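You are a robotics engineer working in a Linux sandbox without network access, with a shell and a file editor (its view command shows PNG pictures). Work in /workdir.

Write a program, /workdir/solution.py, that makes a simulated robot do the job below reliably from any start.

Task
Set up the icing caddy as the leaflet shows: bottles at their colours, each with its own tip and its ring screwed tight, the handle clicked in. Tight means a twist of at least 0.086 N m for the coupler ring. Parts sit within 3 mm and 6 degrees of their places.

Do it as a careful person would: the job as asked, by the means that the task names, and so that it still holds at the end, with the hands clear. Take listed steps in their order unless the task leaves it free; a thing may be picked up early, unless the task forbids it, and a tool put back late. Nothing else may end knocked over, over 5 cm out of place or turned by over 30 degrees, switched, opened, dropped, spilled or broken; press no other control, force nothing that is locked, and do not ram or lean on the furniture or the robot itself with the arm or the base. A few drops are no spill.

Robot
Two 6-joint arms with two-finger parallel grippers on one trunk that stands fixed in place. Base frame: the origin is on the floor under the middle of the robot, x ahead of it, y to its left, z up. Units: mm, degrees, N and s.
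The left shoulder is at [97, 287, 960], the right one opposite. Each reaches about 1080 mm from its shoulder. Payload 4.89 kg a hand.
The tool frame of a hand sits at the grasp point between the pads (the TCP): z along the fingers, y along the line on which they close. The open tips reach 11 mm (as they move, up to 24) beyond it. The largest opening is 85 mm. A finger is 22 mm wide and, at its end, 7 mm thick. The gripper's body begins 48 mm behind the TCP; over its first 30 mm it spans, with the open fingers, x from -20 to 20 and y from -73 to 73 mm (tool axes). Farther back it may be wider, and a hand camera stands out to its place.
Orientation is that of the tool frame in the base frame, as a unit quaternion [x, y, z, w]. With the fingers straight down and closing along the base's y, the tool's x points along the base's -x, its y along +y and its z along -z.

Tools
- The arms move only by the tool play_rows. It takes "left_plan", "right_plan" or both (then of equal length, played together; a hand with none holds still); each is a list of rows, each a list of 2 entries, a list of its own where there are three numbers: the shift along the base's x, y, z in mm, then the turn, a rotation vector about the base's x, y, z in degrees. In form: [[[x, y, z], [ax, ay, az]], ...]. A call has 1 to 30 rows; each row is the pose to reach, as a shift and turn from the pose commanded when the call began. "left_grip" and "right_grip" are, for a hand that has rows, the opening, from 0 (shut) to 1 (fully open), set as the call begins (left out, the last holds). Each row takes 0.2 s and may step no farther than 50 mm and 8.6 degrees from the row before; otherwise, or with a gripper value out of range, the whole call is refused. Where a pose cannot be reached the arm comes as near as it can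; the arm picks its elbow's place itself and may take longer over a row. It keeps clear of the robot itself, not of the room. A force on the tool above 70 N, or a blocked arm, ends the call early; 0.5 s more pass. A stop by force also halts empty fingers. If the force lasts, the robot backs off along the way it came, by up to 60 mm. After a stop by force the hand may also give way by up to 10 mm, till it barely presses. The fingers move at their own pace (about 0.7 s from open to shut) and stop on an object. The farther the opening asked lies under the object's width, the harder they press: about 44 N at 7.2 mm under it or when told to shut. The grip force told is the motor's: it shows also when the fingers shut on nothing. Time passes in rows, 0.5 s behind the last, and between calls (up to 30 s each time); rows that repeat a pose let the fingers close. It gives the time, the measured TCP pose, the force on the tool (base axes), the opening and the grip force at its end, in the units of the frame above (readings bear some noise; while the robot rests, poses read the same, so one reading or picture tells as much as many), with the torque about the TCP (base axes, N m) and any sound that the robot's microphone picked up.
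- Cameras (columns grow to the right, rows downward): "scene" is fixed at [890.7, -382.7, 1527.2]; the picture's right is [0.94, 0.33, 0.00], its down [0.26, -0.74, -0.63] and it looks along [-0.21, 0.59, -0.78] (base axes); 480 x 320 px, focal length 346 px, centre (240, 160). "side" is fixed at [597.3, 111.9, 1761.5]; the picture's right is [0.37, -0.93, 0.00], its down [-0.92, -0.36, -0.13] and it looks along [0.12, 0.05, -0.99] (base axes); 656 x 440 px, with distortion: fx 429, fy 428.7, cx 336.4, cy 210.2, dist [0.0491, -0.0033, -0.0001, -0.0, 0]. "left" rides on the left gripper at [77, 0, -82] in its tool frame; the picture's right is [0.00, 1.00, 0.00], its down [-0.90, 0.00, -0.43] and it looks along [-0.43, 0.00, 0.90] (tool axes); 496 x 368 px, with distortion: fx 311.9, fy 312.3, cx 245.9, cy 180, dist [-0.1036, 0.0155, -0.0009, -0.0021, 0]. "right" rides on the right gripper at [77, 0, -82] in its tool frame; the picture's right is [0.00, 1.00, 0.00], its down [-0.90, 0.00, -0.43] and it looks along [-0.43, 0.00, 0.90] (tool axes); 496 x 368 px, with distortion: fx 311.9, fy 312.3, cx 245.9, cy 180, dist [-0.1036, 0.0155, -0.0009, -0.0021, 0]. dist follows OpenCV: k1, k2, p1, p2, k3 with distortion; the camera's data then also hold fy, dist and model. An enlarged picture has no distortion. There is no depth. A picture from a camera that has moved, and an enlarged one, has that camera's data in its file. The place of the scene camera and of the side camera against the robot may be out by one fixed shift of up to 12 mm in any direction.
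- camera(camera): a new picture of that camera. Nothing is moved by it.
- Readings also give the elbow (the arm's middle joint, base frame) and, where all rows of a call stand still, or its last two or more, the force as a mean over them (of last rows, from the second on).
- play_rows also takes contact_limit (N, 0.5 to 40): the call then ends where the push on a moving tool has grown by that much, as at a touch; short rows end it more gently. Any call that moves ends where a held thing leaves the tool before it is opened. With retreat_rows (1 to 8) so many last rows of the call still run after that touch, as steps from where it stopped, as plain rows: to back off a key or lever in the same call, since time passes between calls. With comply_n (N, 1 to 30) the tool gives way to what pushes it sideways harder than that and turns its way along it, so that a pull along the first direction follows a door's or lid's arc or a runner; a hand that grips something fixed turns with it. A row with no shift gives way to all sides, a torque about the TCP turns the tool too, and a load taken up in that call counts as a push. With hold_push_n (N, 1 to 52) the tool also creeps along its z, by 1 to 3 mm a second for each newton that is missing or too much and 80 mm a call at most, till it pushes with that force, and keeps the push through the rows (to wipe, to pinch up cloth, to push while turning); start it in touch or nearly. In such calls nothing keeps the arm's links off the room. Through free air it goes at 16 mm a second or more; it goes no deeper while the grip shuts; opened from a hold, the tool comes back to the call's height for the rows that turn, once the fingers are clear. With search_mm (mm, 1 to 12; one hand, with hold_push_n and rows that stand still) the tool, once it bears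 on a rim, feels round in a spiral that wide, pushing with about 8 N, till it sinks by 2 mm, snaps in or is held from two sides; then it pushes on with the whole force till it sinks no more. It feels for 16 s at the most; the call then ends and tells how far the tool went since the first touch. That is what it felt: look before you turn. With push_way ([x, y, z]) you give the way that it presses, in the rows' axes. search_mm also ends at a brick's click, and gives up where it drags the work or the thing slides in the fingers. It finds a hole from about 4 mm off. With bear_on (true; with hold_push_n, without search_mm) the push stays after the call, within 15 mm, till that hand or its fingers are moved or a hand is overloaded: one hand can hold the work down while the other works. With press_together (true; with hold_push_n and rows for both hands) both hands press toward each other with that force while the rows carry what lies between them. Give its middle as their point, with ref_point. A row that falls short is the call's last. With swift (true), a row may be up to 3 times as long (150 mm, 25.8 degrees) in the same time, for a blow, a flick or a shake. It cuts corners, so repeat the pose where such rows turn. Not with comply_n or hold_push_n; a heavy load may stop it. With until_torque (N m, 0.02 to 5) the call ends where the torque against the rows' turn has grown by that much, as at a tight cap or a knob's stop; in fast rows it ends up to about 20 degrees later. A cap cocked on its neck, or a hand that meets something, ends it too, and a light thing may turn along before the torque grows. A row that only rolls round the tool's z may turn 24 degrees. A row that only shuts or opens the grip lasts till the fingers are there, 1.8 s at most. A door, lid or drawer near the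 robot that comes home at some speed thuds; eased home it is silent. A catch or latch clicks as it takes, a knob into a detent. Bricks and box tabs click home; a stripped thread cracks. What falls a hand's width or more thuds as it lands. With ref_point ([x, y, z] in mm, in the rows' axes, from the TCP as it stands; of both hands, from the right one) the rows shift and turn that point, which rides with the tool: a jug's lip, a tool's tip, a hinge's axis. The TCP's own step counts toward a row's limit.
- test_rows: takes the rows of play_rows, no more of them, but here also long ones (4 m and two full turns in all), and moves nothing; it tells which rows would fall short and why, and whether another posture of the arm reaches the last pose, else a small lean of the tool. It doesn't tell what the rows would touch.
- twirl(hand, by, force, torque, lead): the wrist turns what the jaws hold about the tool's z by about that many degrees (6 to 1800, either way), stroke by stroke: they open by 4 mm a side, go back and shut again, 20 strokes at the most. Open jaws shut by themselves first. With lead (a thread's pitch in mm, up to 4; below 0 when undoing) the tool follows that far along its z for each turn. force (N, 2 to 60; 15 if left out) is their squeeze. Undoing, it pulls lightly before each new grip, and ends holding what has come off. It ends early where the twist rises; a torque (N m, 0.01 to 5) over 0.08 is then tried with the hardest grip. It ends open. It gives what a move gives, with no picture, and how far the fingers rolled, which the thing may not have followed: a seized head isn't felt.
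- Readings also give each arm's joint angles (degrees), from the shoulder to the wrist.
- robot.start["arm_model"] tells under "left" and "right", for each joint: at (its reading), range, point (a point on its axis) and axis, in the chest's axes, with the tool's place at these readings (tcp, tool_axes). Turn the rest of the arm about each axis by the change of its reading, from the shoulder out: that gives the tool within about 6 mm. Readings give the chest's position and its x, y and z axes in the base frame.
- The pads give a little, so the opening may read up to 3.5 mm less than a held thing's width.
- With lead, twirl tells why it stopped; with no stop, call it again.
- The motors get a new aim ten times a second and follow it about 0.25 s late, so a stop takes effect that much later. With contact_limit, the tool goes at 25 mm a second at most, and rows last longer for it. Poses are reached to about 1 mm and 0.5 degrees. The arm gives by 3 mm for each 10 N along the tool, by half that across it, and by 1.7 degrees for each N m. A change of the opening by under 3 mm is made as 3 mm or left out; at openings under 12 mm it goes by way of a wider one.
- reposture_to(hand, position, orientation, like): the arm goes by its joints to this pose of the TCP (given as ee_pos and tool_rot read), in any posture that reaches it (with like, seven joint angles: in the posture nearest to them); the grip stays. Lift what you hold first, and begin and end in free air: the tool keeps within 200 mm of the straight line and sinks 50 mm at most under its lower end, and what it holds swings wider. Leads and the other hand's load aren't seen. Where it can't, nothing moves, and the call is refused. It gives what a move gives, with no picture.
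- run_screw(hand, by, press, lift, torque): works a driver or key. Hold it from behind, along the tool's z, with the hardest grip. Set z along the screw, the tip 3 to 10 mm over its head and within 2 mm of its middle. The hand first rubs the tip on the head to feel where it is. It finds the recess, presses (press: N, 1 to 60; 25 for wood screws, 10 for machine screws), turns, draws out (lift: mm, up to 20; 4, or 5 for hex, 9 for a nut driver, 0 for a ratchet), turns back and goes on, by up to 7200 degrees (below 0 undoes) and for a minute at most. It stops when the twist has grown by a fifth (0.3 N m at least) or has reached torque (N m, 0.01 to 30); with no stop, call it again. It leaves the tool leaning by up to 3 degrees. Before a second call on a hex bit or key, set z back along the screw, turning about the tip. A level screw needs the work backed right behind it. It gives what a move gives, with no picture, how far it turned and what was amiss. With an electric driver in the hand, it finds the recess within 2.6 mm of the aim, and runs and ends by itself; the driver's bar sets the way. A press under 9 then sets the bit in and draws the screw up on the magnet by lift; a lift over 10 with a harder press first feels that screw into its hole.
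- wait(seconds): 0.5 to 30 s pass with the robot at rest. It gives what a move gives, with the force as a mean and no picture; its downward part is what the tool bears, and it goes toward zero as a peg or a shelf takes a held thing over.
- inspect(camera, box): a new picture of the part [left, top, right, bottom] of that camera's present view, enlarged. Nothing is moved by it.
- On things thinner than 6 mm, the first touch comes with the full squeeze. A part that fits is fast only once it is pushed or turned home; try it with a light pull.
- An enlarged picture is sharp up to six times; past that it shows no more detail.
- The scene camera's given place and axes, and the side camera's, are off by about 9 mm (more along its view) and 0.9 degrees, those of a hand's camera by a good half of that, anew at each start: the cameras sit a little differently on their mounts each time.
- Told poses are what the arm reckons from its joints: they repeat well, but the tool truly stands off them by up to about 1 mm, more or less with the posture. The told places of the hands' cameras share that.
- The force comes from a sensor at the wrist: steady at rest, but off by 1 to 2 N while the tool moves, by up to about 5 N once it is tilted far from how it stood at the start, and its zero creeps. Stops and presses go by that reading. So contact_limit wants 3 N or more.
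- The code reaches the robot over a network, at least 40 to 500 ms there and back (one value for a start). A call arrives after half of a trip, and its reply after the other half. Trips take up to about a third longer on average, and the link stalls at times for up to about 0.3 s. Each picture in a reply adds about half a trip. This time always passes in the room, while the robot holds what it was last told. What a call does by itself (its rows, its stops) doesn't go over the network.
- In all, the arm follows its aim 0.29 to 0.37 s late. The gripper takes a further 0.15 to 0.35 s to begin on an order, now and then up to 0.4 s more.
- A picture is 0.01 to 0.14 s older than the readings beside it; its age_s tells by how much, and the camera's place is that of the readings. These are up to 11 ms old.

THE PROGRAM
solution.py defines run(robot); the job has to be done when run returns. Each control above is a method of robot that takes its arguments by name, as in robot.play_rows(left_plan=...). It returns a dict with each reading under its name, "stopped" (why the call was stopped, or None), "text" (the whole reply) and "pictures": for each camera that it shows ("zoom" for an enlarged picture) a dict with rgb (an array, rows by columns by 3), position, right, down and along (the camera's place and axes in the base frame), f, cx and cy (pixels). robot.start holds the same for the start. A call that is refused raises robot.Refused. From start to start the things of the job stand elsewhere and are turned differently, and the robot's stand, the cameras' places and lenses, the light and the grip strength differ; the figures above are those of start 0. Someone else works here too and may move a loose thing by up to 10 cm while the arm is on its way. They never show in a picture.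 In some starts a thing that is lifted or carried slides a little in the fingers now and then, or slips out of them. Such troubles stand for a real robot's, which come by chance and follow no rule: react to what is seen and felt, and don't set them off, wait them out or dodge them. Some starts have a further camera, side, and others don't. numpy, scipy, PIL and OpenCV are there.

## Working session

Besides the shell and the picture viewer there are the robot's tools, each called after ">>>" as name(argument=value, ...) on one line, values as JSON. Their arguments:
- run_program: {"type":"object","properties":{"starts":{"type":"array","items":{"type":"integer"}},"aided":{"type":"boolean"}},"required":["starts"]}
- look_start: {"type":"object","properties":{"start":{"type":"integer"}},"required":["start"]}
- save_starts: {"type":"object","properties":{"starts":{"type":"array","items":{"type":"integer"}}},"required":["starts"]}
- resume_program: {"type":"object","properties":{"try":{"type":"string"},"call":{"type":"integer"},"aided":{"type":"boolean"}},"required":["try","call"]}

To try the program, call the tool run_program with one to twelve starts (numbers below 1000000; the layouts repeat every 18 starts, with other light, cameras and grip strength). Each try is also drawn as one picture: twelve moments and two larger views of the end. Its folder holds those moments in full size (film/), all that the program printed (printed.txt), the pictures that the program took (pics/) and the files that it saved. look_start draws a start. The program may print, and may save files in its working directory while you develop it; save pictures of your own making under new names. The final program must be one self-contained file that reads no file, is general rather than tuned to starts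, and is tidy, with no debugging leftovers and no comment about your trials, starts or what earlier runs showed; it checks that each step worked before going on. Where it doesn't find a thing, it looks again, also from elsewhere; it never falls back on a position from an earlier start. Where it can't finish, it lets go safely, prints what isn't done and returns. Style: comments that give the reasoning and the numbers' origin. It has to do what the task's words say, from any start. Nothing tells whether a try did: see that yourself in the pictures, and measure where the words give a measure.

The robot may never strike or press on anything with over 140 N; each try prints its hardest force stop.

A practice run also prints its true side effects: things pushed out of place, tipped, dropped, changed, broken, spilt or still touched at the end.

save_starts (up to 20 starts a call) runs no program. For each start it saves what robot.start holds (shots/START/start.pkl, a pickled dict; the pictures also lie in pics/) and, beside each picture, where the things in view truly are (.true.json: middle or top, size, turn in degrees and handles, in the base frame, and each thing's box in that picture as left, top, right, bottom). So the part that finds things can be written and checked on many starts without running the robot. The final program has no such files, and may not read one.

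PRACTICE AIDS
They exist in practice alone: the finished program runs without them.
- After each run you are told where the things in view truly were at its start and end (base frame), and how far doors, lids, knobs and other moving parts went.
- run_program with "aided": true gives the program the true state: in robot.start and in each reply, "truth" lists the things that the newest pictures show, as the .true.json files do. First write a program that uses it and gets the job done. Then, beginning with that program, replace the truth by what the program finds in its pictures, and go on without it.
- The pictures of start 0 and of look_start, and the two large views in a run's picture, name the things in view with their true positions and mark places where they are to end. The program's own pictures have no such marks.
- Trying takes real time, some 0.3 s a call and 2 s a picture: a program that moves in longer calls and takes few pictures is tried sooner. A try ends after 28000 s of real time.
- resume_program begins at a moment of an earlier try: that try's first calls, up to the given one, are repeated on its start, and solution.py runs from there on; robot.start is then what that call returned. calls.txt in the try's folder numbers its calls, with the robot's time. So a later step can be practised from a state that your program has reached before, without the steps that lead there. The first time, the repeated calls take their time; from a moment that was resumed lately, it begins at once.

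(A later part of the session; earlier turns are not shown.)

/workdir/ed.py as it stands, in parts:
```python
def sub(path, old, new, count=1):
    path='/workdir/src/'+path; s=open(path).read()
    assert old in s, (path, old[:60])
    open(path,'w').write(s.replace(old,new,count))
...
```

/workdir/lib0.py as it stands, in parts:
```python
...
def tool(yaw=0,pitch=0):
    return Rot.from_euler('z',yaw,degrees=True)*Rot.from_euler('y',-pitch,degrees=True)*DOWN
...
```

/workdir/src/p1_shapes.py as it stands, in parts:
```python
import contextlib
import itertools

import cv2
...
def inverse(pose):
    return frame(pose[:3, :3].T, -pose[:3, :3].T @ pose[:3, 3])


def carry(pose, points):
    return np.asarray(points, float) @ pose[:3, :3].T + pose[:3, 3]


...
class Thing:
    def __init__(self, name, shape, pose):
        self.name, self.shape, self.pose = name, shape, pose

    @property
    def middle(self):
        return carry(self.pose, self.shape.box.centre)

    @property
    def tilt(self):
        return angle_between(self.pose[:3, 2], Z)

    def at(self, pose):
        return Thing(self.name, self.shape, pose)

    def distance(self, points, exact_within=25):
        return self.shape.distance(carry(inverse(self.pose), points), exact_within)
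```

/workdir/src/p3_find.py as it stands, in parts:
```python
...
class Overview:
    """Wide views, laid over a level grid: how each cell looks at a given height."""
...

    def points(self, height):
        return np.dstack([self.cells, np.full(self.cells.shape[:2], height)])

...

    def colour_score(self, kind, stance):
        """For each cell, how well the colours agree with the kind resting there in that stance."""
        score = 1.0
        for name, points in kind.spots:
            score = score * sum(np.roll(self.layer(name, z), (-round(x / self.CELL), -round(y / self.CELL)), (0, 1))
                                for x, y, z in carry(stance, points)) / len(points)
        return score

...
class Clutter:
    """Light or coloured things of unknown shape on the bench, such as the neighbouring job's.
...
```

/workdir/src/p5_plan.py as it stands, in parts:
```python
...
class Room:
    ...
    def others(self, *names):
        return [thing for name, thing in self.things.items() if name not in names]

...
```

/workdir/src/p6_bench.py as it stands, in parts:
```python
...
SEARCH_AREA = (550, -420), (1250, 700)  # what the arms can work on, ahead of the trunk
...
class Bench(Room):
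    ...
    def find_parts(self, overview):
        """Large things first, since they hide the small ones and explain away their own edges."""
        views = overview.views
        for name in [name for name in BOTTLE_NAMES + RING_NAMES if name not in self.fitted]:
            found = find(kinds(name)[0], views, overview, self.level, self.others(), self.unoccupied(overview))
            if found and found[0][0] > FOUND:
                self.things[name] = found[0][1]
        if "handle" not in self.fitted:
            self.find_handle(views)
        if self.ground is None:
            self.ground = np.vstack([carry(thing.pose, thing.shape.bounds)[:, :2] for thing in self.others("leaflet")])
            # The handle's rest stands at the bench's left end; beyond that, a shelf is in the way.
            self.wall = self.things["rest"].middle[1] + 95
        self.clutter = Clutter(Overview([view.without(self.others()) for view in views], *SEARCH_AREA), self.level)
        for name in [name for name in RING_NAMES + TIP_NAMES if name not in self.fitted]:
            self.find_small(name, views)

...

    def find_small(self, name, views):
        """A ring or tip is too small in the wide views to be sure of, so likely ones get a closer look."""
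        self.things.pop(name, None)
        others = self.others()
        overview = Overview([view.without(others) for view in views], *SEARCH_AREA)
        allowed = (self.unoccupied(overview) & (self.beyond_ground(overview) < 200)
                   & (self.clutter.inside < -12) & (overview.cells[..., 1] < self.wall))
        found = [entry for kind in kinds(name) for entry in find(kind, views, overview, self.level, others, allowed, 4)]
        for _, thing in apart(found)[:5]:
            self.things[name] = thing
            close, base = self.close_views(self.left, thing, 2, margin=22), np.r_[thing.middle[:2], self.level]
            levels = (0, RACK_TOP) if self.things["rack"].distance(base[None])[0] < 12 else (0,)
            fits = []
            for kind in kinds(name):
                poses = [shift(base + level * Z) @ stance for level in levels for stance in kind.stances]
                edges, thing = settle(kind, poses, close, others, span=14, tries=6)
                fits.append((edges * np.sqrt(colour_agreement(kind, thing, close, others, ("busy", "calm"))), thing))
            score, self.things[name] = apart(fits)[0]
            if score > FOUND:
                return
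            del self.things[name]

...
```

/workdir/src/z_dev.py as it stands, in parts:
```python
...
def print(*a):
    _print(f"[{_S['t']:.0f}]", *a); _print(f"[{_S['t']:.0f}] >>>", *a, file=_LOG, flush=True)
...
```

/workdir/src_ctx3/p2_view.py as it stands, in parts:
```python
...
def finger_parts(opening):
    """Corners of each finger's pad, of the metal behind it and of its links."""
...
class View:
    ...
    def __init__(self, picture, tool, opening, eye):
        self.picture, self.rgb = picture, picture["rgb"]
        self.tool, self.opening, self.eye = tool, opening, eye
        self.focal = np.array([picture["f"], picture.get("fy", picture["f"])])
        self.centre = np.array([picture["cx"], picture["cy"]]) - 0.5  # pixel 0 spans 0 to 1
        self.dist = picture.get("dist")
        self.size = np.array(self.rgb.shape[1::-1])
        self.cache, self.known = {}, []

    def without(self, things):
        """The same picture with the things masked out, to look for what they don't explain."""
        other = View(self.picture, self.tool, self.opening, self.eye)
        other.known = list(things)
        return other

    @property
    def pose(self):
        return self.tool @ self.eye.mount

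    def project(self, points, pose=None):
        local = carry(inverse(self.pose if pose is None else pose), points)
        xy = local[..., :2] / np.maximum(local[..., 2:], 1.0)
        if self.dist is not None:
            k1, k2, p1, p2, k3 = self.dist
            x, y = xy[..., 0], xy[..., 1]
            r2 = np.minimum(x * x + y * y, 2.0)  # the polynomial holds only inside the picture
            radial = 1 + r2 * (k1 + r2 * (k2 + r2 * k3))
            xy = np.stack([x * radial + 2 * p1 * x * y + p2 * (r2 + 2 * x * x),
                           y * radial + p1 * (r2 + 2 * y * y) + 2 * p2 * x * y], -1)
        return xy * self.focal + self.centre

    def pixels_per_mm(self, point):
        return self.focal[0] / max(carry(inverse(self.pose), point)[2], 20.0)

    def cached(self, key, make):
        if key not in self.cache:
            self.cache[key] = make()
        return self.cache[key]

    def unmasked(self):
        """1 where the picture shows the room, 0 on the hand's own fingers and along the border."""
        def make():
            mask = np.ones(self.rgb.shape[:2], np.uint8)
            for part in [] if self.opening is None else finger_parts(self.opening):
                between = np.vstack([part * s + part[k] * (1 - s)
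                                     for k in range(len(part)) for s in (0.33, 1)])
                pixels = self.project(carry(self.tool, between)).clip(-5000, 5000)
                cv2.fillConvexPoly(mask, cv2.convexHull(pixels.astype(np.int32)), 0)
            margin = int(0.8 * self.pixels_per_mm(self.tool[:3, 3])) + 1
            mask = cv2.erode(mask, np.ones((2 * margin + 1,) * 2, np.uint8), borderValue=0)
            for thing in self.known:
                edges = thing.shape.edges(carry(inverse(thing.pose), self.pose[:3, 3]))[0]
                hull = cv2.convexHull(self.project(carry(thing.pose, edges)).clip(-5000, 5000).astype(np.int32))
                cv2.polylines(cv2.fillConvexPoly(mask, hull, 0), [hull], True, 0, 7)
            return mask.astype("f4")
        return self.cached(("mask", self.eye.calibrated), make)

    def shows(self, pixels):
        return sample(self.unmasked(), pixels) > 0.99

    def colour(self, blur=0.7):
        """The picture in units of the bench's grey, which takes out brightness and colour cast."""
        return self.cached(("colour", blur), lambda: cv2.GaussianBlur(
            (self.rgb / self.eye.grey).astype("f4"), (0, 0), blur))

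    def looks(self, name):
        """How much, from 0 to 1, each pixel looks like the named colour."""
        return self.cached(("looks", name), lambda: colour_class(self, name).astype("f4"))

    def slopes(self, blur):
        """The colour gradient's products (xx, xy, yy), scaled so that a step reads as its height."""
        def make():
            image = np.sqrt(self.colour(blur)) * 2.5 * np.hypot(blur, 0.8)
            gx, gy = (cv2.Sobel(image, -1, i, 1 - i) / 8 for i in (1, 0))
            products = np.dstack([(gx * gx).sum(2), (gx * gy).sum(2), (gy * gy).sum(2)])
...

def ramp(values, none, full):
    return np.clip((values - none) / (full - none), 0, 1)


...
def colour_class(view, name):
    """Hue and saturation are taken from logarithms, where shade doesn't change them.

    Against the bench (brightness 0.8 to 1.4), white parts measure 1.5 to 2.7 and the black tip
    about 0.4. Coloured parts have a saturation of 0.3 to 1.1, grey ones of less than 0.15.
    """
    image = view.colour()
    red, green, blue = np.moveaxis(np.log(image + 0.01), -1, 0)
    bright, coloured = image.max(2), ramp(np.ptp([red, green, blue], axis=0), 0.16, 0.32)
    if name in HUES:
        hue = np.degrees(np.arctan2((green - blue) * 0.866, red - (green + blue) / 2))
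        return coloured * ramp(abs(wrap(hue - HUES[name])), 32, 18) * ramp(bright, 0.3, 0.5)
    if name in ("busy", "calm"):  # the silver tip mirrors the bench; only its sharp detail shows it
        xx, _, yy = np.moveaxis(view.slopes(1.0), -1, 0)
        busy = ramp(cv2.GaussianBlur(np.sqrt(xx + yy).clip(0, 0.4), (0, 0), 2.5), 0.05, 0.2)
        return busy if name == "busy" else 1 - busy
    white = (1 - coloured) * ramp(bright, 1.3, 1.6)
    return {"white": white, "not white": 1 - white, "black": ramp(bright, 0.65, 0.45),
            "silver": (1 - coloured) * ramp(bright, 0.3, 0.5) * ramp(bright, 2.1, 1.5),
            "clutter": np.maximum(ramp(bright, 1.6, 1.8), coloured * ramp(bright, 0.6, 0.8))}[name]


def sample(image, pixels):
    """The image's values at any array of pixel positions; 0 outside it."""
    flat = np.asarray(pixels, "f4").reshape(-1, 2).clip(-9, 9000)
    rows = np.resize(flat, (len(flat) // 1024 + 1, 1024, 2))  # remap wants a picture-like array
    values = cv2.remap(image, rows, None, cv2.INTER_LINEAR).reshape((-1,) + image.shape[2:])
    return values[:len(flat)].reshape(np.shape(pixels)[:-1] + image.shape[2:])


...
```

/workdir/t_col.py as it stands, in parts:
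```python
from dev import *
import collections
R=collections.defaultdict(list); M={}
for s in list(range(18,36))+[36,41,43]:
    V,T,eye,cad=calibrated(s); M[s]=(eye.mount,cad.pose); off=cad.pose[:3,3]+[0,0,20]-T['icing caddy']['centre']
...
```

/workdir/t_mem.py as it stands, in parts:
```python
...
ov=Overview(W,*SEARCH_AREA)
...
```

```bash
cd /workdir && cat src/p7_job.py; cat ed.py dev.py dm.py st.py; ls; ls tries 2>/dev/null | tail -30
```

```text
# ---------------------------------------------------------------------------------------------
# The job
# ---------------------------------------------------------------------------------------------

COLOURS = ("blue", "pink", "green")  # the outer pockets first, while there is room between them
# The leaflet's steps in order. Each names its parts, what they go on and where on that.
STEPS = [{f"{colour} bottle": ("caddy", shift(POCKET_X[colour], 0, POCKET_FLOOR)) for colour in COLOURS},
         {f"{TIP_OF[colour]} tip": (f"{colour} bottle", shift(0, 0, NECK_TOP)) for colour in COLOURS},
         {f"{colour} ring": (f"{colour} bottle", shift(0, 0, RING_STARTS)) for colour in COLOURS},
         {"handle": ("caddy", shift(0, 0, CADDY_TOP - LEG_DEPTH))}]
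SEATS = {name: seat for step in STEPS for name, seat in step.items()}
# How each shape goes in: from how high (mm), with what touch (N), and how high it may stay (mm).
# A ring near its thread may have caught it, and would take the bottle along if it were lifted again.
ENTRIES = {BOTTLE: (33, 8, 6), RING: (46, 4, 10), HANDLE: (26, 6, 8),
           **{shape: (15, 4, 3) for shape in TIPS.values()}}
TIGHT = 0.16  # N m: about twice what the task asks, and half of what turns the loose caddy
MOST_SETBACKS, MOST_DETOURS = 14, 8


class Job:
    def __init__(self, robot):
        self.left, self.right = Arm(robot, "left"), Arm(robot, "right")
        self.bench = Bench(self.left, self.right)
        self.done = set()
        self.detours = 0
        self.transfer = None  # the pick and place that is under way

    # Taking and putting

    def take(self, transfer):
        arm, bench, grasp, name = transfer.arm, self.bench, transfer.grasp, transfer.thing.name
        bench.travel(arm, shift(0, 0, HOVER) @ transfer.tool, grasp.opening)
        thing = bench.refit(arm, name)
        tool = thing.pose @ inverse(transfer.thing.pose) @ transfer.tool
        self.come_down(arm, tool, name)
        self.close_on(arm, thing, grasp.width)
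        # Closing centres and squares the thing between the pads.
        short = (inverse(arm.pose) @ tool)[:3, 3] * (1, 0, 1)
        arm.load, self.transfer = thing.at(shift(short) @ inverse(grasp.pose)), transfer
        transfer.origin = arm.held.pose
        del bench.things[name]
        transfer.outline = self.outline_in_hand(arm, arm.load, anew=True)
        arm.go([shift(0, 0, HOVER) @ arm.pose], step=12)
        self.check_hold(arm)

    def come_down(self, arm, tool, name):
        arm.go([shift(0, 0, HOVER - 10) @ tool], within=0.8)
        if not arm.feel(tool, 5):
            arm.go([tool], within=0.6)
        elif arm.pose[2, 3] < tool[2, 3] + 2.5:
            arm.go([shift(0, 0, 1.5) @ arm.pose])  # off the bench again
        else:
            raise Setback(f"the fingers met something on their way to the {name}")

    def close_on(self, arm, thing, width):
        """5 mm under the width gives some 25 N; the handle, pushed by friction alone, gets all."""
        arm.grip(0 if thing.shape is HANDLE else width - 5.5)
        if not -4 < arm.opening - width < 2.5 or arm.squeeze < 5:
            raise Setback(f"the fingers didn't close on the {thing.name}")

    def check_hold(self, arm):
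        if arm.squeeze < 5 or arm.opening < 5:
            raise Setback(f"the {arm.load.name} slipped out of the fingers")

    def outline_in_hand(self, arm, expected, anew=False):
        """The load's outline as the camera shows it now, in the tool's frame.

        Between flat pads a thing can only slide along them and swing about their line, and the
        handle can roll. Mostly it just sags, so the rest is believed only if it fits clearly better.
        """
        held, (x, y, z) = expected.at(arm.pose @ expected.pose), arm.pose[:3, :3].T
        view, down = arm.picture(held, margin=15), unit(y * y[2] - Z)
        offsets = np.arange(-3, 18.1)[:, None] * down
        scores = matches(held, [view], (), offsets, slack=0.6) - 0.003 * np.linalg.norm(offsets, axis=1)
        held = held if anew else held.at(shift(offsets[scores.argmax()]) @ held.pose)
        ways = [(False, x), (False, z), (True, y)]
        if held.shape is HANDLE:
            held = fit(held, [view], ways)
            grip = carry(held.pose, GRIP_Z * Z)
            rolled = [held.at(turn(held.pose[:3, 0], angle, grip) @ held.pose) for angle in np.arange(-4, 4.1, 0.25)]
            scores = [match(handle, [view]) for handle in rolled]
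            self.dev_scores = np.array(scores)
            held = rolled[np.argmax(scores)]
        else:
            held = fit(held, [view], [(False, down)], reach=1.5)
            free = fit(held, [view], ways, reach=2.5)
            held = free if anew or match(free, [view]) > match(held, [view]) + 0.1 else held
        return held.at(inverse(arm.pose) @ held.pose)

    def measure_load(self, arm):
        """Follows a load that has slid, by how far its outline has moved since the last look."""
        self.check_hold(arm)
        before = self.transfer.outline
        now = self.outline_in_hand(arm, before)
        corners = before.shape.bounds
        if np.linalg.norm(carry(now.pose, corners) - carry(before.pose, corners), axis=1).max() > 1.5:
            arm.load = arm.load.at(now.pose @ inverse(before.pose) @ arm.load.pose)
            self.transfer.outline = now

    def aim(self, arm, goal, base):
        """The goal and the load's pose in the hand, both brought up to date from just above it."""
        bench = self.bench
        bench.travel(arm, shift(0, 0, HOVER) @ goal @ inverse(arm.load.pose))
        self.measure_load(arm)
        if base is None:
            return goal
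        before = bench.things[base].pose
        if base != "rest":
            bench.refit(arm, "caddy", SWIVEL + RISE)
        if base != "caddy":
            bench.refit(arm, base)
        return bench.things[base].pose @ inverse(before) @ goal

    def lower(self, arm, goal, entry, newtons):
        """Lowers the load, finely aimed from `entry` mm up, till it bears; returns how high it stayed."""
        tool = goal @ inverse(arm.load.pose)
        arm.go([shift(0, 0, HOVER - 10) @ tool], step=20)
        self.transfer.weight = arm.force[2]
        if not arm.feel(shift(0, 0, entry) @ tool, 8):
            arm.go([shift(0, 0, entry) @ tool], within=0.4)
            arm.feel(shift(0, 0, -6) @ tool, newtons, step=1.5)
        self.check_hold(arm)
        return arm.pose[2, 3] - tool[2, 3]

    def insert(self, arm, goal, base, entry, newtons, slack):
        """Lowers the load into its place. After each miss it looks again, then also tries aside."""
        aside = 3.5 if arm.load.shape is HANDLE else 1.5
        for offset in aside * np.array([0 * X, 0 * X, X, -X, Y, -Y]):
            goal = self.aim(arm, goal, base)
            if self.lower(arm, shift(offset) @ goal, entry, newtons) < slack:
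                return goal
            self.measure_load(arm)  # a load that has sagged on the way down bears early, too
            if arm.held.pose[2, 3] - goal[2, 3] < slack:
                return goal
            arm.go([shift(0, 0, 20) @ arm.pose], step=8)
        raise Setback(f"the {arm.load.name} didn't go into its place")

    def release(self, arm, pose):
        thing, arm.load = arm.load.at(pose), None
        self.bench.things[thing.name] = thing
        arm.grip(release_opening(self.transfer.grasp))
        arm.go([shift(0, 0, HOVER) @ arm.pose], step=12)

    def set_down(self, arm, goal):
        if arm.load.shape is HANDLE:
            goal = self.insert(arm, goal, "rest", 36, 6, 5)
        else:
            self.lower(arm, self.aim(arm, goal, None), 20, 4)
        self.release(arm, goal)

    def seat(self, arm, goal):
        name, shape = arm.load.name, arm.load.shape
        goal = self.insert(arm, goal, SEATS[name][0], *ENTRIES[shape])
        if shape is HANDLE:
            self.click_in(arm)
        self.bench.fitted.add(name)
        self.release(arm, goal)
        self.bench.refit(arm, name)

    def click_in(self, arm):
        """Pushes the handle home, tries it with a light pull and leaves it without strain."""
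        unloaded = self.transfer.weight
        for _ in range(2):
            for _ in range(20):  # the arm gives by 0.3 to 0.6 mm a newton, so a step adds 4 to 8 N
                if arm.nudge(shift(0, 0, -2.5)) or "heard" in arm.text or arm.force[2] - unloaded > 55:
                    break
            depth = arm.pose[2, 3]
            # 4 N lift a loose handle, but not the caddy with its bottles (10 N).
            while arm.force[2] - unloaded > -4 and arm.pose[2, 3] < depth + 8:
                arm.nudge(shift(0, 0, np.clip(0.25 * (arm.force[2] - unloaded + 5), 0.8, 5)))
            if arm.force[2] - unloaded <= -4:
                arm.nudge(shift(0, 0, -2))
                return
        raise Setback("the handle didn't click in")

    # Screwing a ring on

    def screw(self, name):
        """Turns the ring down its thread, stroke by stroke, until it is tight."""
        arm, bench, bottle = self.left, self.bench, SEATS[name][0]
        before = bench.things[name]
        tool = bench.mid_stroke(arm, before, [name, bottle, TIP_OF[bottle.split()[0]] + " tip"])
        bench.travel(arm, shift(0, 0, HOVER) @ tool, STROKE_OPENING)
        bench.refit(arm, "caddy", SWIVEL + RISE)
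        ring = bench.refit(arm, name)
        tool, axis = shift(ring.middle - before.middle) @ tool, ring.pose[:3, 3]
        self.come_down(arm, tool, name)
        for stroke in range(11):  # the thread is two turns long, which is eight strokes
            arm.go(self.arc(arm, tool, axis, STROKE / 2, 5.5), within=0.6)
            self.close_on(arm, ring, 33.8)
            idle, start = arm.torque[2], arm.pose
            # The stop takes 0.35 s to act, so the rows get short before the ring can be home.
            stopped = arm.play(self.arc(arm, tool, axis, -STROKE / 2, 5 if stroke < 7 else 2, THREAD_PITCH),
                               until_torque=0.06)
            tight = stopped and self.tighten(arm, axis, idle)
            sunk = shift(0, 0, THREAD_PITCH * rotation_vector(arm.pose @ inverse(start))[2] / 360)
            tool, bench.things[name] = sunk @ tool, ring.at(sunk @ bench.things[name].pose)
            _log('  stroke', stroke, rotation_vector(arm.pose @ inverse(start))[2].round(1), 'F', arm.force, 'T', idle, arm.torque[2], 'g', arm.squeeze)
            arm.grip(STROKE_OPENING)
            if tight:
                break
        arm.go(self.arc(arm, tool, axis, 0, 5.5))
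        arm.go([shift(0, 0, HOVER) @ arm.pose], step=12)
        home = bench.refit(arm, bottle).pose @ shift(0, 0, RING_HOME)
        bench.things[name] = ring.at(shift(0, 0, bench.things[name].pose[2, 3] - home[2, 3]) @ home)
        high = bench.refit(arm, name, RISE).pose[2, 3] - home[2, 3]
        _log('  ring high', round(high, 1))
        if not tight or high > 3:
            raise Setback(f"the {name} didn't screw down")

    def arc(self, arm, tool, axis, to, step, lead=0.0):
        """Poses round the upright axis, from the arm's present turn against `tool` to another."""
        now = rotation_vector(arm.pose @ inverse(tool))[2]
        return [shift(0, 0, lead * (angle - now) / 360) @ turn(Z, angle, axis) @ tool
                for angle in np.linspace(now, to, int(abs(to - now) / step) + 2)[1:]]

    def tighten(self, arm, axis, idle):
        """Goes on degree by degree till the standing twist is enough, then eases off."""
        for _ in range(15):
            _log('     twist', round(arm.torque[2] - idle, 3), 'at', round(heading(arm.pose[:3, 0]), 1), arm.force)
            if arm.torque[2] - idle >= TIGHT:
                break
            arm.nudge(turn(Z, -1.5, axis))
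        twist = arm.torque[2] - idle
        for _ in range(4):
            arm.nudge(turn(Z, 1, axis))
            _log('     back', round(arm.torque[2] - idle, 3), 'at', round(heading(arm.pose[:3, 0]), 1))
        return twist > 0.7 * TIGHT

    # Choosing how

    def detours_for(self, thing, goal):
        """First legs to a free spot, each at the cost of the whole way from there to the goal."""
        bench = self.bench
        stances = headings(np.eye(4), 30, 90 if thing.shape is BOTTLE else 1)
        if thing.tilt > 30:
            stances += headings(LYING[thing.shape], 45)
        stops = [shift(spot) @ stance for spot in bench.free_spots(3) for stance in stances]
        transfers = [transfer for arm in (self.left, self.right) for transfer in bench.plans(arm, thing, stops)]
        for transfer in transfers:
            onward = bench.plans(self.left, thing.at(transfer.goal), [goal])
            transfer.cost += 10 + 5 * (transfer.arm is self.right) + (onward[0].cost if onward else 200)
        return transfers

    def bring(self, names):
        """Brings one of the parts to its place, or nearer to it."""
        bench = self.bench
        goals = {name: bench.things[SEATS[name][0]].pose @ SEATS[name][1] for name in names if name in bench.things}
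        if not goals:
            raise Setback(f"the {names[0]} isn't in sight")
        direct = []
        for name, goal in goals.items():
            direct += bench.plans(self.left, bench.things[name], [goal])
            if direct and direct[-1].cost < 25:
                break
        options = list(direct)
        if min([transfer.cost for transfer in direct], default=np.inf) > 35 and self.detours < MOST_DETOURS:
            for name, goal in goals.items():
                options += self.detours_for(bench.things[name], goal) if name != "handle" else []
        if not options:
            raise Setback(f"no hand can get at the {name}")
        transfer = min(options, key=lambda transfer: transfer.cost)
        if not transfer.arm.eye.calibrated:
            bench.park(self.left)
            bench.calibrate(bench.wide_views(transfer.arm, [
                shift(x, -100, 1060) @ looking(yaw, 0) for x, yaw in ((650, 0), (720, 25), (790, 10), (700, 50), (640, 35))]))
        self.take(transfer)
        if transfer in direct:
            self.seat(transfer.arm, transfer.goal)
        else:
            self.detours += 1
            self.set_down(transfer.arm, transfer.goal)
            bench.survey()

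    def work(self):
        self.bench.survey()
        for step in STEPS:
            while names := [name for name in step if name not in self.done]:
                placed = [name for name in names if name in self.bench.fitted]
                if not placed:
                    self.bring(names)
                    continue
                if self.bench.things[placed[0]].shape is RING:
                    self.screw(placed[0])
                self.done.add(placed[0])

    def let_go(self, arm):
        """What the hand still holds goes back to where it was taken from; then the hand rises."""
        if arm.load is not None:
            with contextlib.suppress(Setback, arm.robot.Refused):
                self.check_hold(arm)
                self.set_down(arm, self.transfer.origin)
            arm.load = None
        if arm.squeeze > 3 or arm.opening < 10:
            arm.grip(arm.opening + 10)
        with contextlib.suppress(Setback, arm.robot.Refused):
            self.bench.rise(arm)


def run(robot):
    job = Job(robot)
    for _ in range(MOST_SETBACKS):
        try:
            job.work()
            break
        except (Setback, robot.Refused) as setback:
            print(f"Setback: {setback}.")
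            job.let_go(job.left)
            job.let_go(job.right)
    for arm in (job.left, job.right):
        with contextlib.suppress(Setback, robot.Refused):
            job.bench.park(arm)
    left_over = [name for name in SEATS if name not in job.done]
    print("Not done: " + ", ".join(left_over) + "." if left_over else "The caddy is set up.")
def sub(path, old, new, count=1):
    path='/workdir/src/'+path; s=open(path).read()
    assert old in s, (path, old[:60])
    open(path,'w').write(s.replace(old,new,count))
def between(path, start, end, new):
    path='/workdir/src/'+path; s=open(path).read()
    i=s.index(start); j=s.index(end,i) if end else len(s)
    open(path,'w').write(s[:i]+new+s[j:])
import glob,pickle,sys,time
exec(''.join(open(f).read() for f in sorted(glob.glob('/workdir/src/p*.py'))))
from tools_montage import montage
np.set_printoptions(precision=2,suppress=True,linewidth=220)
def mkview(d,eye):
    c=d['cam']; Rc=np.c_[c['right'],c['down'],c['along']]; u,_,vt=np.linalg.svd(Rc)
    tool=frame(u@vt@NOMINAL_MOUNT[:3,:3].T,d['p'])
    v=View(c,tool,d['w'],eye); v.tag=d['tag']; return v
def loadset(s):
    D,T=pickle.load(open(f'/workdir/data/{s}.pkl','rb')); eye=Eye()
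    V=[mkview(d,eye) for d in D]
    eye.grey=np.median(np.vstack([v.rgb[20:200,60:-60].reshape(-1,3) for v in V if v.tag=='survey']),0)
    return V,T,eye
def draw(view,things,scale=1,others=()):
    im=np.clip(view.rgb/view.eye.grey*95,0,255).astype(np.uint8)[:,:,::-1]
    im=cv2.resize(im,None,fx=scale,fy=scale,interpolation=cv2.INTER_CUBIC).copy()
    for t in things:
        p,n=seen_edges(t,view,[o for o in list(things)+list(others) if o is not t])
        for u in view.project(p): cv2.circle(im,tuple(((u+.5)*scale*8-4).astype(int)),6,(0,0,255),-1,cv2.LINE_AA,3)
    m=cv2.resize(view.unmasked(),None,fx=scale,fy=scale,interpolation=cv2.INTER_NEAREST).astype(np.uint8)
    cv2.drawContours(im,cv2.findContours(m,cv2.RETR_LIST,cv2.CHAIN_APPROX_NONE)[0],-1,(0,255,0),1)
    return im
def calibrated(s):
    import os
    V,T,eye=loadset(s); S=[v for v in V if v.tag=='survey']; A=[v for v in V if v.tag in('survey','calib','calibz')]
    calibrate_on_fingers(S); c=np.array(T['icing caddy']['centre'])
    cad=calibrate_on_thing(Thing('caddy',CADDY,shift(c-[0,0,20])@turn(Z,90)),A,S)
    return V,T,eye,cad
def truth_thing(name,t,off=np.zeros(3)):
    c=np.array(t['centre'])+off; R=turn(Z,t['yaw'])
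    if 'tip' in name: sh=TIPS[name.split()[0]]
    elif 'ring' in name: sh=RING
    elif 'icing bottle' in name: sh=BOTTLE
    elif name=='nozzle stand': sh=RACK
    elif name=='handle rest': sh=REST; R=turn(Z,t['yaw']+90)
    elif name=='caddy handle': sh=HANDLE
    elif name=='icing caddy': sh=CADDY; R=turn(Z,t['yaw']+180)
    else: return None
    if sh in (RING,BOTTLE,HANDLE): c=c+[0,0,.5]
    return Thing(name,sh,shift(c)@R@shift(-sh.box.centre))
def quick(s):
    V,T,eye=loadset(s); m,cp=pickle.load(open('/workdir/data/mounts.pkl','rb'))[s]; eye.mount=m; eye.calibrated=True
    off=cp[:3,3]+[0,0,20]-T['icing caddy']['centre']
    return V,T,eye,Thing('caddy',CADDY,cp),off
ALL=list(range(18,36))+[36,41,43]
TN={'caddy':'icing caddy','rack':'nozzle stand','rest':'handle rest','ring':'coupler ring','handle':'caddy handle'}
def truths(T,name):
    n=TN.get(name) or name.replace(' ',' icing ')
    return [t for k,t in T.items() if k.startswith(n)]
SHAPE_OF=lambda n: HANDLE if n=='handle' else kinds(n)[0].shape
class FakeRobot:
    def __init__(s,k=0): s.start=pickle.load(open(f'/workdir/shots/{k%18}/start.pkl','rb'))
class NoClutter:
    name='clutter'
    def distance(s,p,e=None): return np.full(p.shape[:-1],99.)
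def loadrun(run):
    run=sorted(glob.glob(f'/workdir/runs/{run}*'))[-1]; d=pickle.load(open(run+'/dev.pkl','rb')); eyes={}
    for side,(m,g) in d['eyes'].items():
        e=eyes[side]=Eye(); e.mount,e.grey,e.calibrated=m,g,True
    V=[]
    for v in d['views']:
        v['pic']['rgb']=cv2.imdecode(v['pic']['rgb'],1); w=View(v['pic'],v['tool'],v['opening'],eyes[v['side']])
        w.t=v['t']; w.things={n:Thing(n,SHAPE_OF(n),p) for n,p in v['things'].items()}; w.truth=v.get('truth')
        w.load=v['load'] and Thing(v['load'][0],SHAPE_OF(v['load'][0]),v['load'][1]); V.append(w)
    job=Job(FakeRobot(int(run.split('start')[1]))); job.left.eye,job.right.eye=eyes['left'],eyes['right']
    b=job.bench; b.level=d['level']; b.things=dict(V[-1].things); b.clutter=NoClutter()
    b.wall=b.things['rest'].middle[1]+95 if 'rest' in b.things else 600
    return V,job
# dm.py RUN n1 n2 ... : montage of annotated dev pictures -> v/a.png
import sys,glob
from tools_montage import *
run=sorted(glob.glob(f'runs/{sys.argv[1]}*'))[-1]
ns=[]
for a in sys.argv[2:]:
    ns+= list(range(int(a.split('-')[0]),int(a.split('-')[-1])+1))
ims=[cv2.resize(cv2.imread(f'{run}/d{n:03d}.jpg'),(496,368)) for n in ns if glob.glob(f'{run}/d{n:03d}.jpg')]
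cv2.imwrite('v/a.png',montage(ims,3 if len(ims)>4 else 2))
import sys,glob,re,collections
import numpy as np
L=collections.defaultdict(list); tw=[]; tot=[]; hi=[]
for pat in sys.argv[1:]:
  for f in sorted(glob.glob(f'runs/{pat}*/log.txt')):
    cur=None; seq=[]; turned=0
    for l in open(f):
        m=re.search(r'TAKE (\w+)( \w+)? (left|right)',l)
        if m: cur=(m.group(2) or m.group(1)).strip()
        m=re.search(r'lowered (\S+)',l)
        if m: L[cur].append(float(m.group(1)))
        m=re.search(r'twist (\S+)',l)
        if m: seq.append(float(m.group(1)))
        m=re.search(r'stroke \d+ (\S+)',l)
        if m: turned+=float(m.group(1))
        m=re.search(r'ring high (\S+)',l)
        if m: tw.append((len(seq),seq[0] if seq else None,seq[-1] if seq else None)); tot.append(round(-turned)); hi.append(float(m.group(1))); seq=[]; turned=0
for k,v in L.items(): print(k,sorted(v))
print('twists',tw); print('turned',sorted(tot)); print('high',sorted(hi))
build.sh
data
dev.py
dm.py
dv.py
ed.py
lib0.py
log.txt
mv.py
pics
runs
shots
solution.py
src
src_ctx3
st.py
start0
t_cal.py
t_col.py
t_find.py
t_find2.py
t_kin.py
t_m.py
t_mem.py
t_plan.py
t_show.py
t_sv.py
t_tune1.py
t_tune2.py
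t_tune3.py
t_tune4.py
t_vis.py
tools_montage.py
tune.py
v
```

```bash
cd /workdir && cp -r src src_ctx4 && cat t_mem.py t_sv.py t_plan.py && ls runs | tail -20 && free -m && nproc
```

```text
from dev import *
import resource
mem=lambda: resource.getrusage(resource.RUSAGE_SELF).ru_maxrss//1024
V,job=loadrun('019_start14'); b=job.bench; W=V[:9]; C=V[9:21]; del V
print('loaded',mem())
b.things={}; b.level=None
t0=time.time(); cad=b.find_caddy(Overview(W[:7],*SEARCH_AREA)); b.level=740; b.things['caddy']=cad; print('caddy',mem(),time.time()-t0)
ov=Overview(W,*SEARCH_AREA)
for n in FURNISHINGS[1:]: b.find_furnishing(*kinds(n),ov); print(n,mem(),round(time.time()-t0))
def cv(arm,thing,count,margin): 
    print('  close',thing.name,mem(),round(time.time()-t0)); r=C[:2]; del C[:2]; return r
b.close_views=cv
b.find_parts(ov); print(mem(),time.time()-t0, [len(v.cache) for v in W])
# t_sv.py RUN t name : re-run find on the 9 wide views before time t
from dev import *
V,job=loadrun(sys.argv[1]); b=job.bench
W=[v for v in V if v.dist is not None and v.load is None and v.opening>80]
t=float(sys.argv[2]); W=[v for v in W if v.t<=t][-9:]
b.things=dict([v for v in V if v.t>t][0].things) if any(v.t>t for v in V) else b.things
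ov=Overview(W,*SEARCH_AREA); name=sys.argv[3]; b.things.pop(name,None)
for kind in kinds(name):
    print([f"{s:.2f} {th.middle.round()} {th.tilt:.0f}" for s,th in find(kind,W,ov,b.level,b.others(),b.unoccupied(ov))[:2]], [round(float(c),2) for c,_ in ov.candidates(kind,b.level,b.unoccupied(ov))[:5]])
from dev import *
for run,names in (('017_start4',['blue bottle']),('017_start0',['black tip']),('017_start2',['gold tip']),('017_start3',['handle']),('017_start1',[])):
    V,job=loadrun(run); b=job.bench
    if run=='017_start1': b.things=dict([v for v in V if 1260<v.t<1275][-1].things); names=['handle']; b.wall=543
    b.ground=np.vstack([carry(t.pose,t.shape.bounds)[:,:2] for t in b.others('leaflet')])
    for n in names:
        for v in V[::-1]:
            if n in v.things and (v.things[n].tilt>30 or 'tip' not in n): b.things[n]=v.things[n]; break
        t=b.things[n]; goal=b.things[SEATS[n][0]].pose@SEATS[n][1]; t0=time.time()
        show=lambda p:f"{p.arm.side} cost {p.cost:.1f} w {p.grasp.width} open {p.grasp.opening} lean {angle_between(p.tool[:3,2],-Z):.0f} yaw {wrap(heading(p.tool[:3,0])-180):.0f} goal {p.goal[:3,3].round()} tilt {angle_between(p.goal[:3,2],Z):.0f}"
        print(run,n,t.middle.round(),round(t.tilt),'direct',[show(p) for p in b.plans(job.left,t,[goal])],round(time.time()-t0,1))
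        if n!='handle':
            D=sorted(job.detours_for(t,goal),key=lambda p:p.cost); print('   detour',len(D),[show(p) for p in D[:1]],round(time.time()-t0,1))
    if run=='017_start3':
        for c in COLOURS:
            ring=Thing(c+' ring',RING,b.things[c+' bottle'].pose@SEATS[c+' ring'][1]); t0=time.time()
            tool=b.mid_stroke(job.left,ring,[c+' ring',c+' bottle',TIP_OF[c]+' tip']); print('  stroke',c,angle_between(tool[:3,2],-Z).round(),wrap(heading(tool[:3,0])-180).round(),round(time.time()-t0,1))
017_start2
017_start3
017_start4
017_start6
018_start0
018_start1
018_start2
018_start3
018_start4
018_start6
019_start10
019_start11
019_start12
019_start13
019_start14
019_start2
019_start3
019_start7
019_start8
019_start9
               total        used        free      shared  buff/cache   available
Mem:            3984         363        3286          13         562        3621
Swap:              0           0           0
2
```

```bash
cd /workdir && cat >> t_mem.py <<'EOF'
print({k:(v.nbytes//1000) for k,v in W[0].cache.items()})
print('ov',sum(p.nbytes+s.nbytes for L in ov.pixels.values() for p,s in L)//10**6,sum(l.nbytes for l in ov.layers.values())//10**6,len(ov.pixels),len(ov.layers))
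EOF
python t_mem.py
```

```text
loaded 141
caddy 279 3.074263095855713
leaflet 288 5
rest 299 8
rack 299 11
  close pink ring 372 20
  close green ring 418 25
  close blue ring 418 29
  close black tip 475 32
  close gold tip 522 36
  close silver tip 528 41
534 41.40280866622925 [15, 17, 17, 15, 17, 15, 15, 16, 16]
{('mask', True): 730, ('colour', 0.7): 2190, ('looks', 'pink'): 730, ('looks', 'green'): 730, ('looks', 'blue'): 730, ('looks', 'wood'): 730, ('colour', 1.0): 2190, ('slopes', 1.0): 4380, ('looks', 'white'): 730, ('looks', 'not white'): 730, ('looks', 'busy'): 730, ('looks', 'black'): 730, ('looks', 'calm'): 730, ('looks', 'gold'): 730, ('looks', 'silver'): 730}
ov 51 5 13 28
```

```bash
cd /workdir && python - <<'EOF'
from ed import *
sub('p1_shapes.py','import contextlib\n','import contextlib\nimport copy\n')
between('p2_view.py','        self.cache, self.known = {}, []','    @property\n    def pose','''        self.cache, self.known = {}, ()

    def without(self, things):
        """The same picture with the things masked out, to look for what they don't explain."""
        other = copy.copy(self)
        other.known, other.cache = tuple(things), collections.ChainMap({}, self.cache)
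        return other

''')
sub('p1_shapes.py','import contextlib\n','import collections\nimport contextlib\n')
between('p2_view.py','    def cached(self, key, make):','def ramp(','''    def cached(self, key, make):
        if key not in self.cache:
            self.cache[key] = make()
        return self.cache[key]

    def room_mask(self):
        """1 where the picture shows the room, 0 on the hand's own fingers and along the border."""
        def make():
            mask = np.ones(self.rgb.shape[:2], np.uint8)
            for part in [] if self.opening is None else finger_parts(self.opening):
                between = np.vstack([part * s + part[k] * (1 - s)
                                     for k in range(len(part)) for s in (0.33, 1)])
                cv2.fillConvexPoly(mask, self.hull(carry(self.tool, between)), 0)
            margin = int(0.8 * self.pixels_per_mm(self.tool[:3, 3])) + 1
            return cv2.erode(mask, np.ones((2 * margin + 1,) * 2, np.uint8), borderValue=0)
        return self.cached(("room", self.eye.calibrated), make)

    def mask(self):
        """The room's mask, less the things that are known."""
        def make():
            mask = self.room_mask().copy()
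            for thing in self.known:
                edges = thing.shape.edges(carry(inverse(thing.pose), self.pose[:3, 3]))[0]
                hull = self.hull(carry(thing.pose, edges))
                cv2.polylines(cv2.fillConvexPoly(mask, hull, 0), [hull], True, 0, 7)
            return mask
        return self.cached(("mask", self.known), make) if self.known else self.room_mask()

    def hull(self, points):
        return cv2.convexHull(self.project(points).clip(-5000, 5000).astype(np.int32))

    def shows(self, pixels):
        return sample(self.mask(), pixels) > 0

    def colour(self):
        """The picture in units of the bench's grey, which takes out brightness and colour cast."""
        return self.cached("colour", lambda: self.blurred(0.7))

    def blurred(self, blur):
        return cv2.GaussianBlur((self.rgb / self.eye.grey).astype("f4"), (0, 0), blur)

    def looks(self, name):
        """How much, from 0 to 1, each pixel looks like the named colour."""
        key = ("looks", name, self.known if name in ("busy", "calm") else ())
        return self.cached(key, lambda: colour_class(self, name).astype("f4"))

    def slopes(self, blur):
        """The colour gradient's products (xx, xy, yy), scaled so that a step reads as its height."""
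        def make():
            image = np.sqrt(self.blurred(blur)) * float(2.5 * np.hypot(blur, 0.8))
            gx, gy = (cv2.Sobel(image, -1, i, 1 - i) / 8 for i in (1, 0))
            products = np.dstack([(gx * gx).sum(2), (gx * gy).sum(2), (gy * gy).sum(2)])
            return products * self.room_mask()[..., None]
        return self.cached(("slopes", blur), make)


''')
sub('p2_view.py','''np.sqrt(xx + yy).clip(0, 0.4), (0, 0), 2.5)''','''np.sqrt(xx + yy).clip(0, 0.4) * view.mask(), (0, 0), 2.5)''')
between('p3_find.py','    def points(self, height):','    def colour_score','''    def without(self, things):
        other = copy.copy(self)
        other.views, other.layers = [view.without(things) for view in self.views], {}
        return other

    def points(self, height):
        return np.dstack([self.cells, np.full(self.cells.shape[:2], height)])

    def layer(self, name, height):
        level = int(round(height / self.CELL))
        if level not in self.pixels:
            self.pixels[level] = [view.project(self.points(level * self.CELL)).astype("f4") for view in self.views]
        if (name, level) not in self.layers:
            total, count = 0.0, 0.3  # the 0.3 makes several views that agree count for more than one
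            for view, pixels in zip(self.views, self.pixels[level]):
                shown = view.shows(pixels)
                total, count = total + sample(view.looks(name), pixels) * shown, count + shown
            self.layers[name, level] = (total / count).astype("f4")
        return self.layers[name, level]

''')
sub('p6_bench.py','Clutter(Overview([view.without(self.others()) for view in views], *SEARCH_AREA), self.level)','Clutter(overview.without(self.others()), self.level)')
sub('p6_bench.py','            self.find_small(name, views)','            self.find_small(name, overview)')
sub('p6_bench.py','    def find_small(self, name, views):','    def find_small(self, name, overview):')
sub('p6_bench.py','''        others = self.others()
        overview = Overview([view.without(others) for view in views], *SEARCH_AREA)
''','''        others, views = self.others(), overview.views
        overview = overview.without(others)
''')
EOF
sed -i 's/view.unmasked()/view.mask()/' dev.py; grep -n "unmasked" src/*.py dev.py; sed -i 's/for L in ov.pixels.values() for p,s in L/for L in ov.pixels.values() for p in L/; s/p.nbytes+s.nbytes/p.nbytes/' t_mem.py; python t_mem.py
```

```text
loaded 141
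caddy 227 3.221632957458496
leaflet 250 5
rest 250 9
rack 250 12
  close pink ring 262 21
  close green ring 277 26
  close blue ring 277 30
  close black tip 302 33
  close gold tip 319 36
  close silver tip 329 39
334 39.71629977226257 [14, 15, 15, 14, 15, 14, 14, 14, 14]
{('room', True): 182, 'colour': 2190, ('looks', 'pink', ()): 730, ('looks', 'green', ()): 730, ('looks', 'blue', ()): 730, ('looks', 'wood', ()): 730, ('slopes', 1.0): 2190, ('looks', 'white', ()): 730, ('looks', 'not white', ()): 730, ('looks', 'busy', ()): 730, ('looks', 'black', ()): 730, ('looks', 'calm', ()): 730, ('looks', 'gold', ()): 730, ('looks', 'silver', ()): 730}
ov 63 5 18 28
```

```bash
cd /workdir && grep -n -E "survey|close silver|Setback|TAKE|in hand silver|silver tip:" runs/019_start13/log.txt | cut -c1-230 | sed -e 's/caddy:[^ ]* //' | head -70
```

```text
12:[217]   close silver tip [743.9 -31.7 746.8] tilt 105 edges 0.35 colour 0.65
13:[226]   close silver tip [ 881.2 -193.2  746.8] tilt 105 edges 0.15 colour 0.45
14:[236]   close silver tip [ 719.6 -209.2  746.8] tilt 105 edges 0.14 colour 0.03
15:[244]   close silver tip [ 861.5 -199.2  746.8] tilt 105 edges 0.16 colour 0.01
16:[254]   close silver tip [587.5 -56.7 746.8] tilt 105 edges 0.16 colour 0.95
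17:[254]       leaflet:0.63/0.31/0.25 rest:0.67/0.54/0.48 rack:0.55/0.35/0.25 pink bottle:0.44 green bottle:0.45 blue bottle:0.41/0.13/0.06 pink ring:0.57/0.56/0.55 green ring:0.56/0.55/0.09 blue ring:0.55/0.09 pink rin
18:[254] survey 1 level 740.0 wall 572 mount [ 8.   1.8 -3.7] cpu 108
20:[254] TAKE blue bottle left cost 1.5 open 60 lean 6 yaw -22 -> lean 6 yaw -0 [835.7 133.4 752. ]
28:[301] TAKE pink bottle left cost 1.7 open 60 lean 6 yaw 62 -> lean 6 yaw -0 [835.8 265.7 752.5]
36:[346] TAKE green bottle left cost 1.9 open 60 lean 0 yaw 29 -> lean 0 yaw -90 [836.  199.4 752.3]
44:[392] TAKE black tip left cost 7.2 open 32 lean 20 yaw -15 -> lean 20 yaw -15 [836.4 133.7 833.8]
53:[432] TAKE gold tip left cost 6.0 open 32 lean 20 yaw -30 -> lean 20 yaw -15 [835.2 199.5 834.3]
62:[471] >>> Setback: the silver tip isn't in sight.
72:[598]   close silver tip [744.4 -31.6 746.8] tilt 105 edges 0.30 colour 0.64
73:[607]   close silver tip [ 888.1 -193.1  746.8] tilt 105 edges 0.15 colour 0.54
74:[617]   close silver tip [ 750.9 -199.3  746.8] tilt 105 edges 0.13 colour 0.01
75:[626]   close silver tip [ 852.4 -198.7  746.8] tilt 105 edges 0.16 colour 0.03
76:[635]   close silver tip [806.9 -28.5 756.8] tilt 105 edges 0.20 colour 0.45
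77:[635]       leaflet:0.76/0.37/0.33 rest:0.66/0.49/0.40 rack:0.60/0.33/0.30 pink ring:0.59/0.58/0.56 green ring:0.58/0.56/0.09 blue ring:0.56/0.09 pink ring:0.59/0.06 pink ring:0.51/0.04/0.04 pink ring:0.15/0.13/0.13 
78:[635] survey 2 level 740.0 wall 572 mount [ 8.   1.8 -3.7] cpu 148
80:[635] >>> Setback: the silver tip isn't in sight.
90:[752]   close silver tip [743.4 -30.4 746.8] tilt 105 edges 0.32 colour 0.65
91:[761]   close silver tip [ 857.9 -199.2  746.8] tilt 105 edges 0.16 colour 0.04
92:[769]   close silver tip [ 706.  -199.2  746.8] tilt 105 edges 0.13 colour 0.08
93:[779]   close silver tip [ 666.9 -194.3  746.8] tilt 105 edges 0.18 colour 0.39
94:[790]   close silver tip [806.7 -29.6 756.8] tilt 105 edges 0.19 colour 0.33
95:[790]       leaflet:0.77/0.37 rest:0.61/0.44/0.33 rack:0.63/0.39/0.37 pink ring:0.59/0.58/0.58 green ring:0.58/0.58/0.10 blue ring:0.58/0.10 pink ring:0.59/0.07/0.04 pink ring:0.52/0.08/0.05 pink ring:0.24/0.17/0.16 
96:[790] survey 3 level 740.0 wall 572 mount [ 8.   1.8 -3.7] cpu 183
98:[790] >>> Setback: the silver tip isn't in sight.
108:[909]   close silver tip [743.4 -31.8 746.8] tilt 105 edges 0.41 colour 0.57
109:[909]       leaflet:0.76/0.36/0.31 rest:0.68/0.53/0.40 rack:0.62/0.36/0.35 pink ring:0.57/0.56/0.55 green ring:0.56/0.55/0.10 blue ring:0.55/0.10 pink ring:0.57/0.08/0.02 pink ring:0.51/0.08/0.03 pink ring:0.33/0.32
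110:[909] survey 4 level 740.0 wall 572 mount [ 8.   1.8 -3.7] cpu 217
112:[909] TAKE silver tip left cost 15.7 open 32 lean 43 yaw -172 -> lean 62 yaw -0 [836.1 264.8 834.5]
115:[932] >>> Setback: the fingers didn't close on the silver tip.
125:[1058]   close silver tip [749.5 -25.5 746.8] tilt 105 edges 0.21 colour 0.76
126:[1066]   close silver tip [ 887.4 -193.1  746.8] tilt 105 edges 0.15 colour 0.54
127:[1076]   close silver tip [ 719.6 -209.   746.8] tilt 105 edges 0.13 colour 0.04
128:[1086]   close silver tip [ 675.4 -194.   746.8] tilt 105 edges 0.17 colour 0.32
129:[1096]   close silver tip [ 609.5 -254.9  746.8] tilt 105 edges 0.16 colour 1.00
130:[1096]       leaflet:0.77/0.35/0.28 rest:0.65/0.49/0.48 rack:0.60/0.34/0.29 pink ring:0.61/0.60/0.57 green ring:0.60/0.57/0.10 blue ring:0.57/0.10 pink ring:0.61/0.07 pink ring:0.52/0.06 pink ring:0.14/0.14/0.14 gre
131:[1096] survey 5 level 740.0 wall 572 mount [ 8.   1.8 -3.7] cpu 255
133:[1096] >>> Setback: the silver tip isn't in sight.
143:[1225]   close silver tip [ 884.4 -193.8  746.8] tilt 105 edges 0.14 colour 0.62
144:[1234]   close silver tip [750.8 -29.6 746.8] tilt 105 edges 0.30 colour 0.72
145:[1244]   close silver tip [ 706.8 -199.1  746.8] tilt 105 edges 0.14 colour 0.06
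146:[1255]   close silver tip [ 676.2 -193.   746.8] tilt 105 edges 0.18 colour 0.45
147:[1265]   close silver tip [756.4 -28.7 756.8] tilt 105 edges 0.21 colour 0.95
148:[1265]       leaflet:0.77/0.38/0.26 rest:0.63/0.51/0.45 rack:0.63/0.30 pink ring:0.60/0.57/0.57 green ring:0.57/0.57/0.10 blue ring:0.57/0.10 pink ring:0.60/0.07/0.06 pink ring:0.52/0.06/0.03 pink ring:0.30/0.28/0.1
149:[1265] survey 6 level 740.0 wall 572 mount [ 8.   1.8 -3.7] cpu 293
151:[1265] >>> Setback: the silver tip isn't in sight.
161:[1392]   close silver tip [ 880.4 -193.   746.8] tilt 105 edges 0.17 colour 0.44
162:[1400]   close silver tip [ 869.6 -193.4  746.8] tilt 105 edges 0.15 colour 0.48
163:[1410]   close silver tip [ 738.9 -190.5  746.8] tilt 105 edges 0.13 colour 0.44
164:[1419]   close silver tip [ 707.5 -193.6  746.8] tilt 105 edges 0.17 colour 0.39
165:[1430]   close silver tip [749.5 -26.4 746.8] tilt 105 edges 0.24 colour 0.81
166:[1430]       leaflet:0.75/0.37/0.33 rest:0.67/0.53/0.40 rack:0.60/0.32/0.28 pink ring:0.59/0.57/0.56 green ring:0.57/0.56/0.11 blue ring:0.56/0.11 pink ring:0.59/0.06/0.00 pink ring:0.52/0.05/0.03 pink ring:0.2
167:[1430] survey 7 level 740.0 wall 572 mount [ 8.   1.8 -3.7] cpu 331
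169:[1430] >>> Setback: the silver tip isn't in sight.
179:[1549]   close silver tip [747.4 -31.5 746.8] tilt 105 edges 0.39 colour 0.62
180:[1549]       leaflet:0.73/0.37 rest:0.55/0.44/0.41 rack:0.62/0.36/0.09 pink ring:0.60/0.59/0.58 green ring:0.59/0.58/0.11 blue ring:0.58/0.11 pink ring:0.60/0.06 pink ring:0.52/0.06/0.04 pink ring:0.17/0.13/0.13 gre
181:[1549] survey 8 level 740.0 wall 572 mount [ 8.   1.8 -3.7] cpu 363
183:[1549] TAKE silver tip left cost 15.7 open 32 lean 43 yaw -170 -> lean 62 yaw -0 [836.2 264.8 834.1]
185:[1576]   in hand silver tip d [-0.6  0.   0.2] turn [ 0.  -1.9 -0. ] m 0.15->0.14 w 15.9 g 23.3 #170 TRUE d [-0.5  0.3 -0.7] tilt 105 (believed 105)
186:[1589]   in hand silver tip d [ 1.3 -0.   0.7] turn [0. 0. 0.] m 0.32->0.31 w 15.9 g 22.8 #171 TRUE d [-1.1  0.2 -0.7] tilt 2 (believed 0)
192:[1605] TAKE blue ring left cost 5.5 open 52 lean 6 yaw -30 -> lean 6 yaw -29 [836.6 132.8 827.1]
223:[1826] TAKE pink ring left cost 5.5 open 52 lean 6 yaw -15 -> lean 6 yaw -16 [835.5 265.6 826.7]
256:[2048] TAKE green ring left cost 5.6 open 52 lean 6 yaw -15 -> lean 6 yaw -44 [835.5 198.8 826.8]
309:[2303] TAKE handle left cost 7.0 open 50 lean 35 yaw 13 -> lean 35 yaw -82 [836.2 199.5 759.5]
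```

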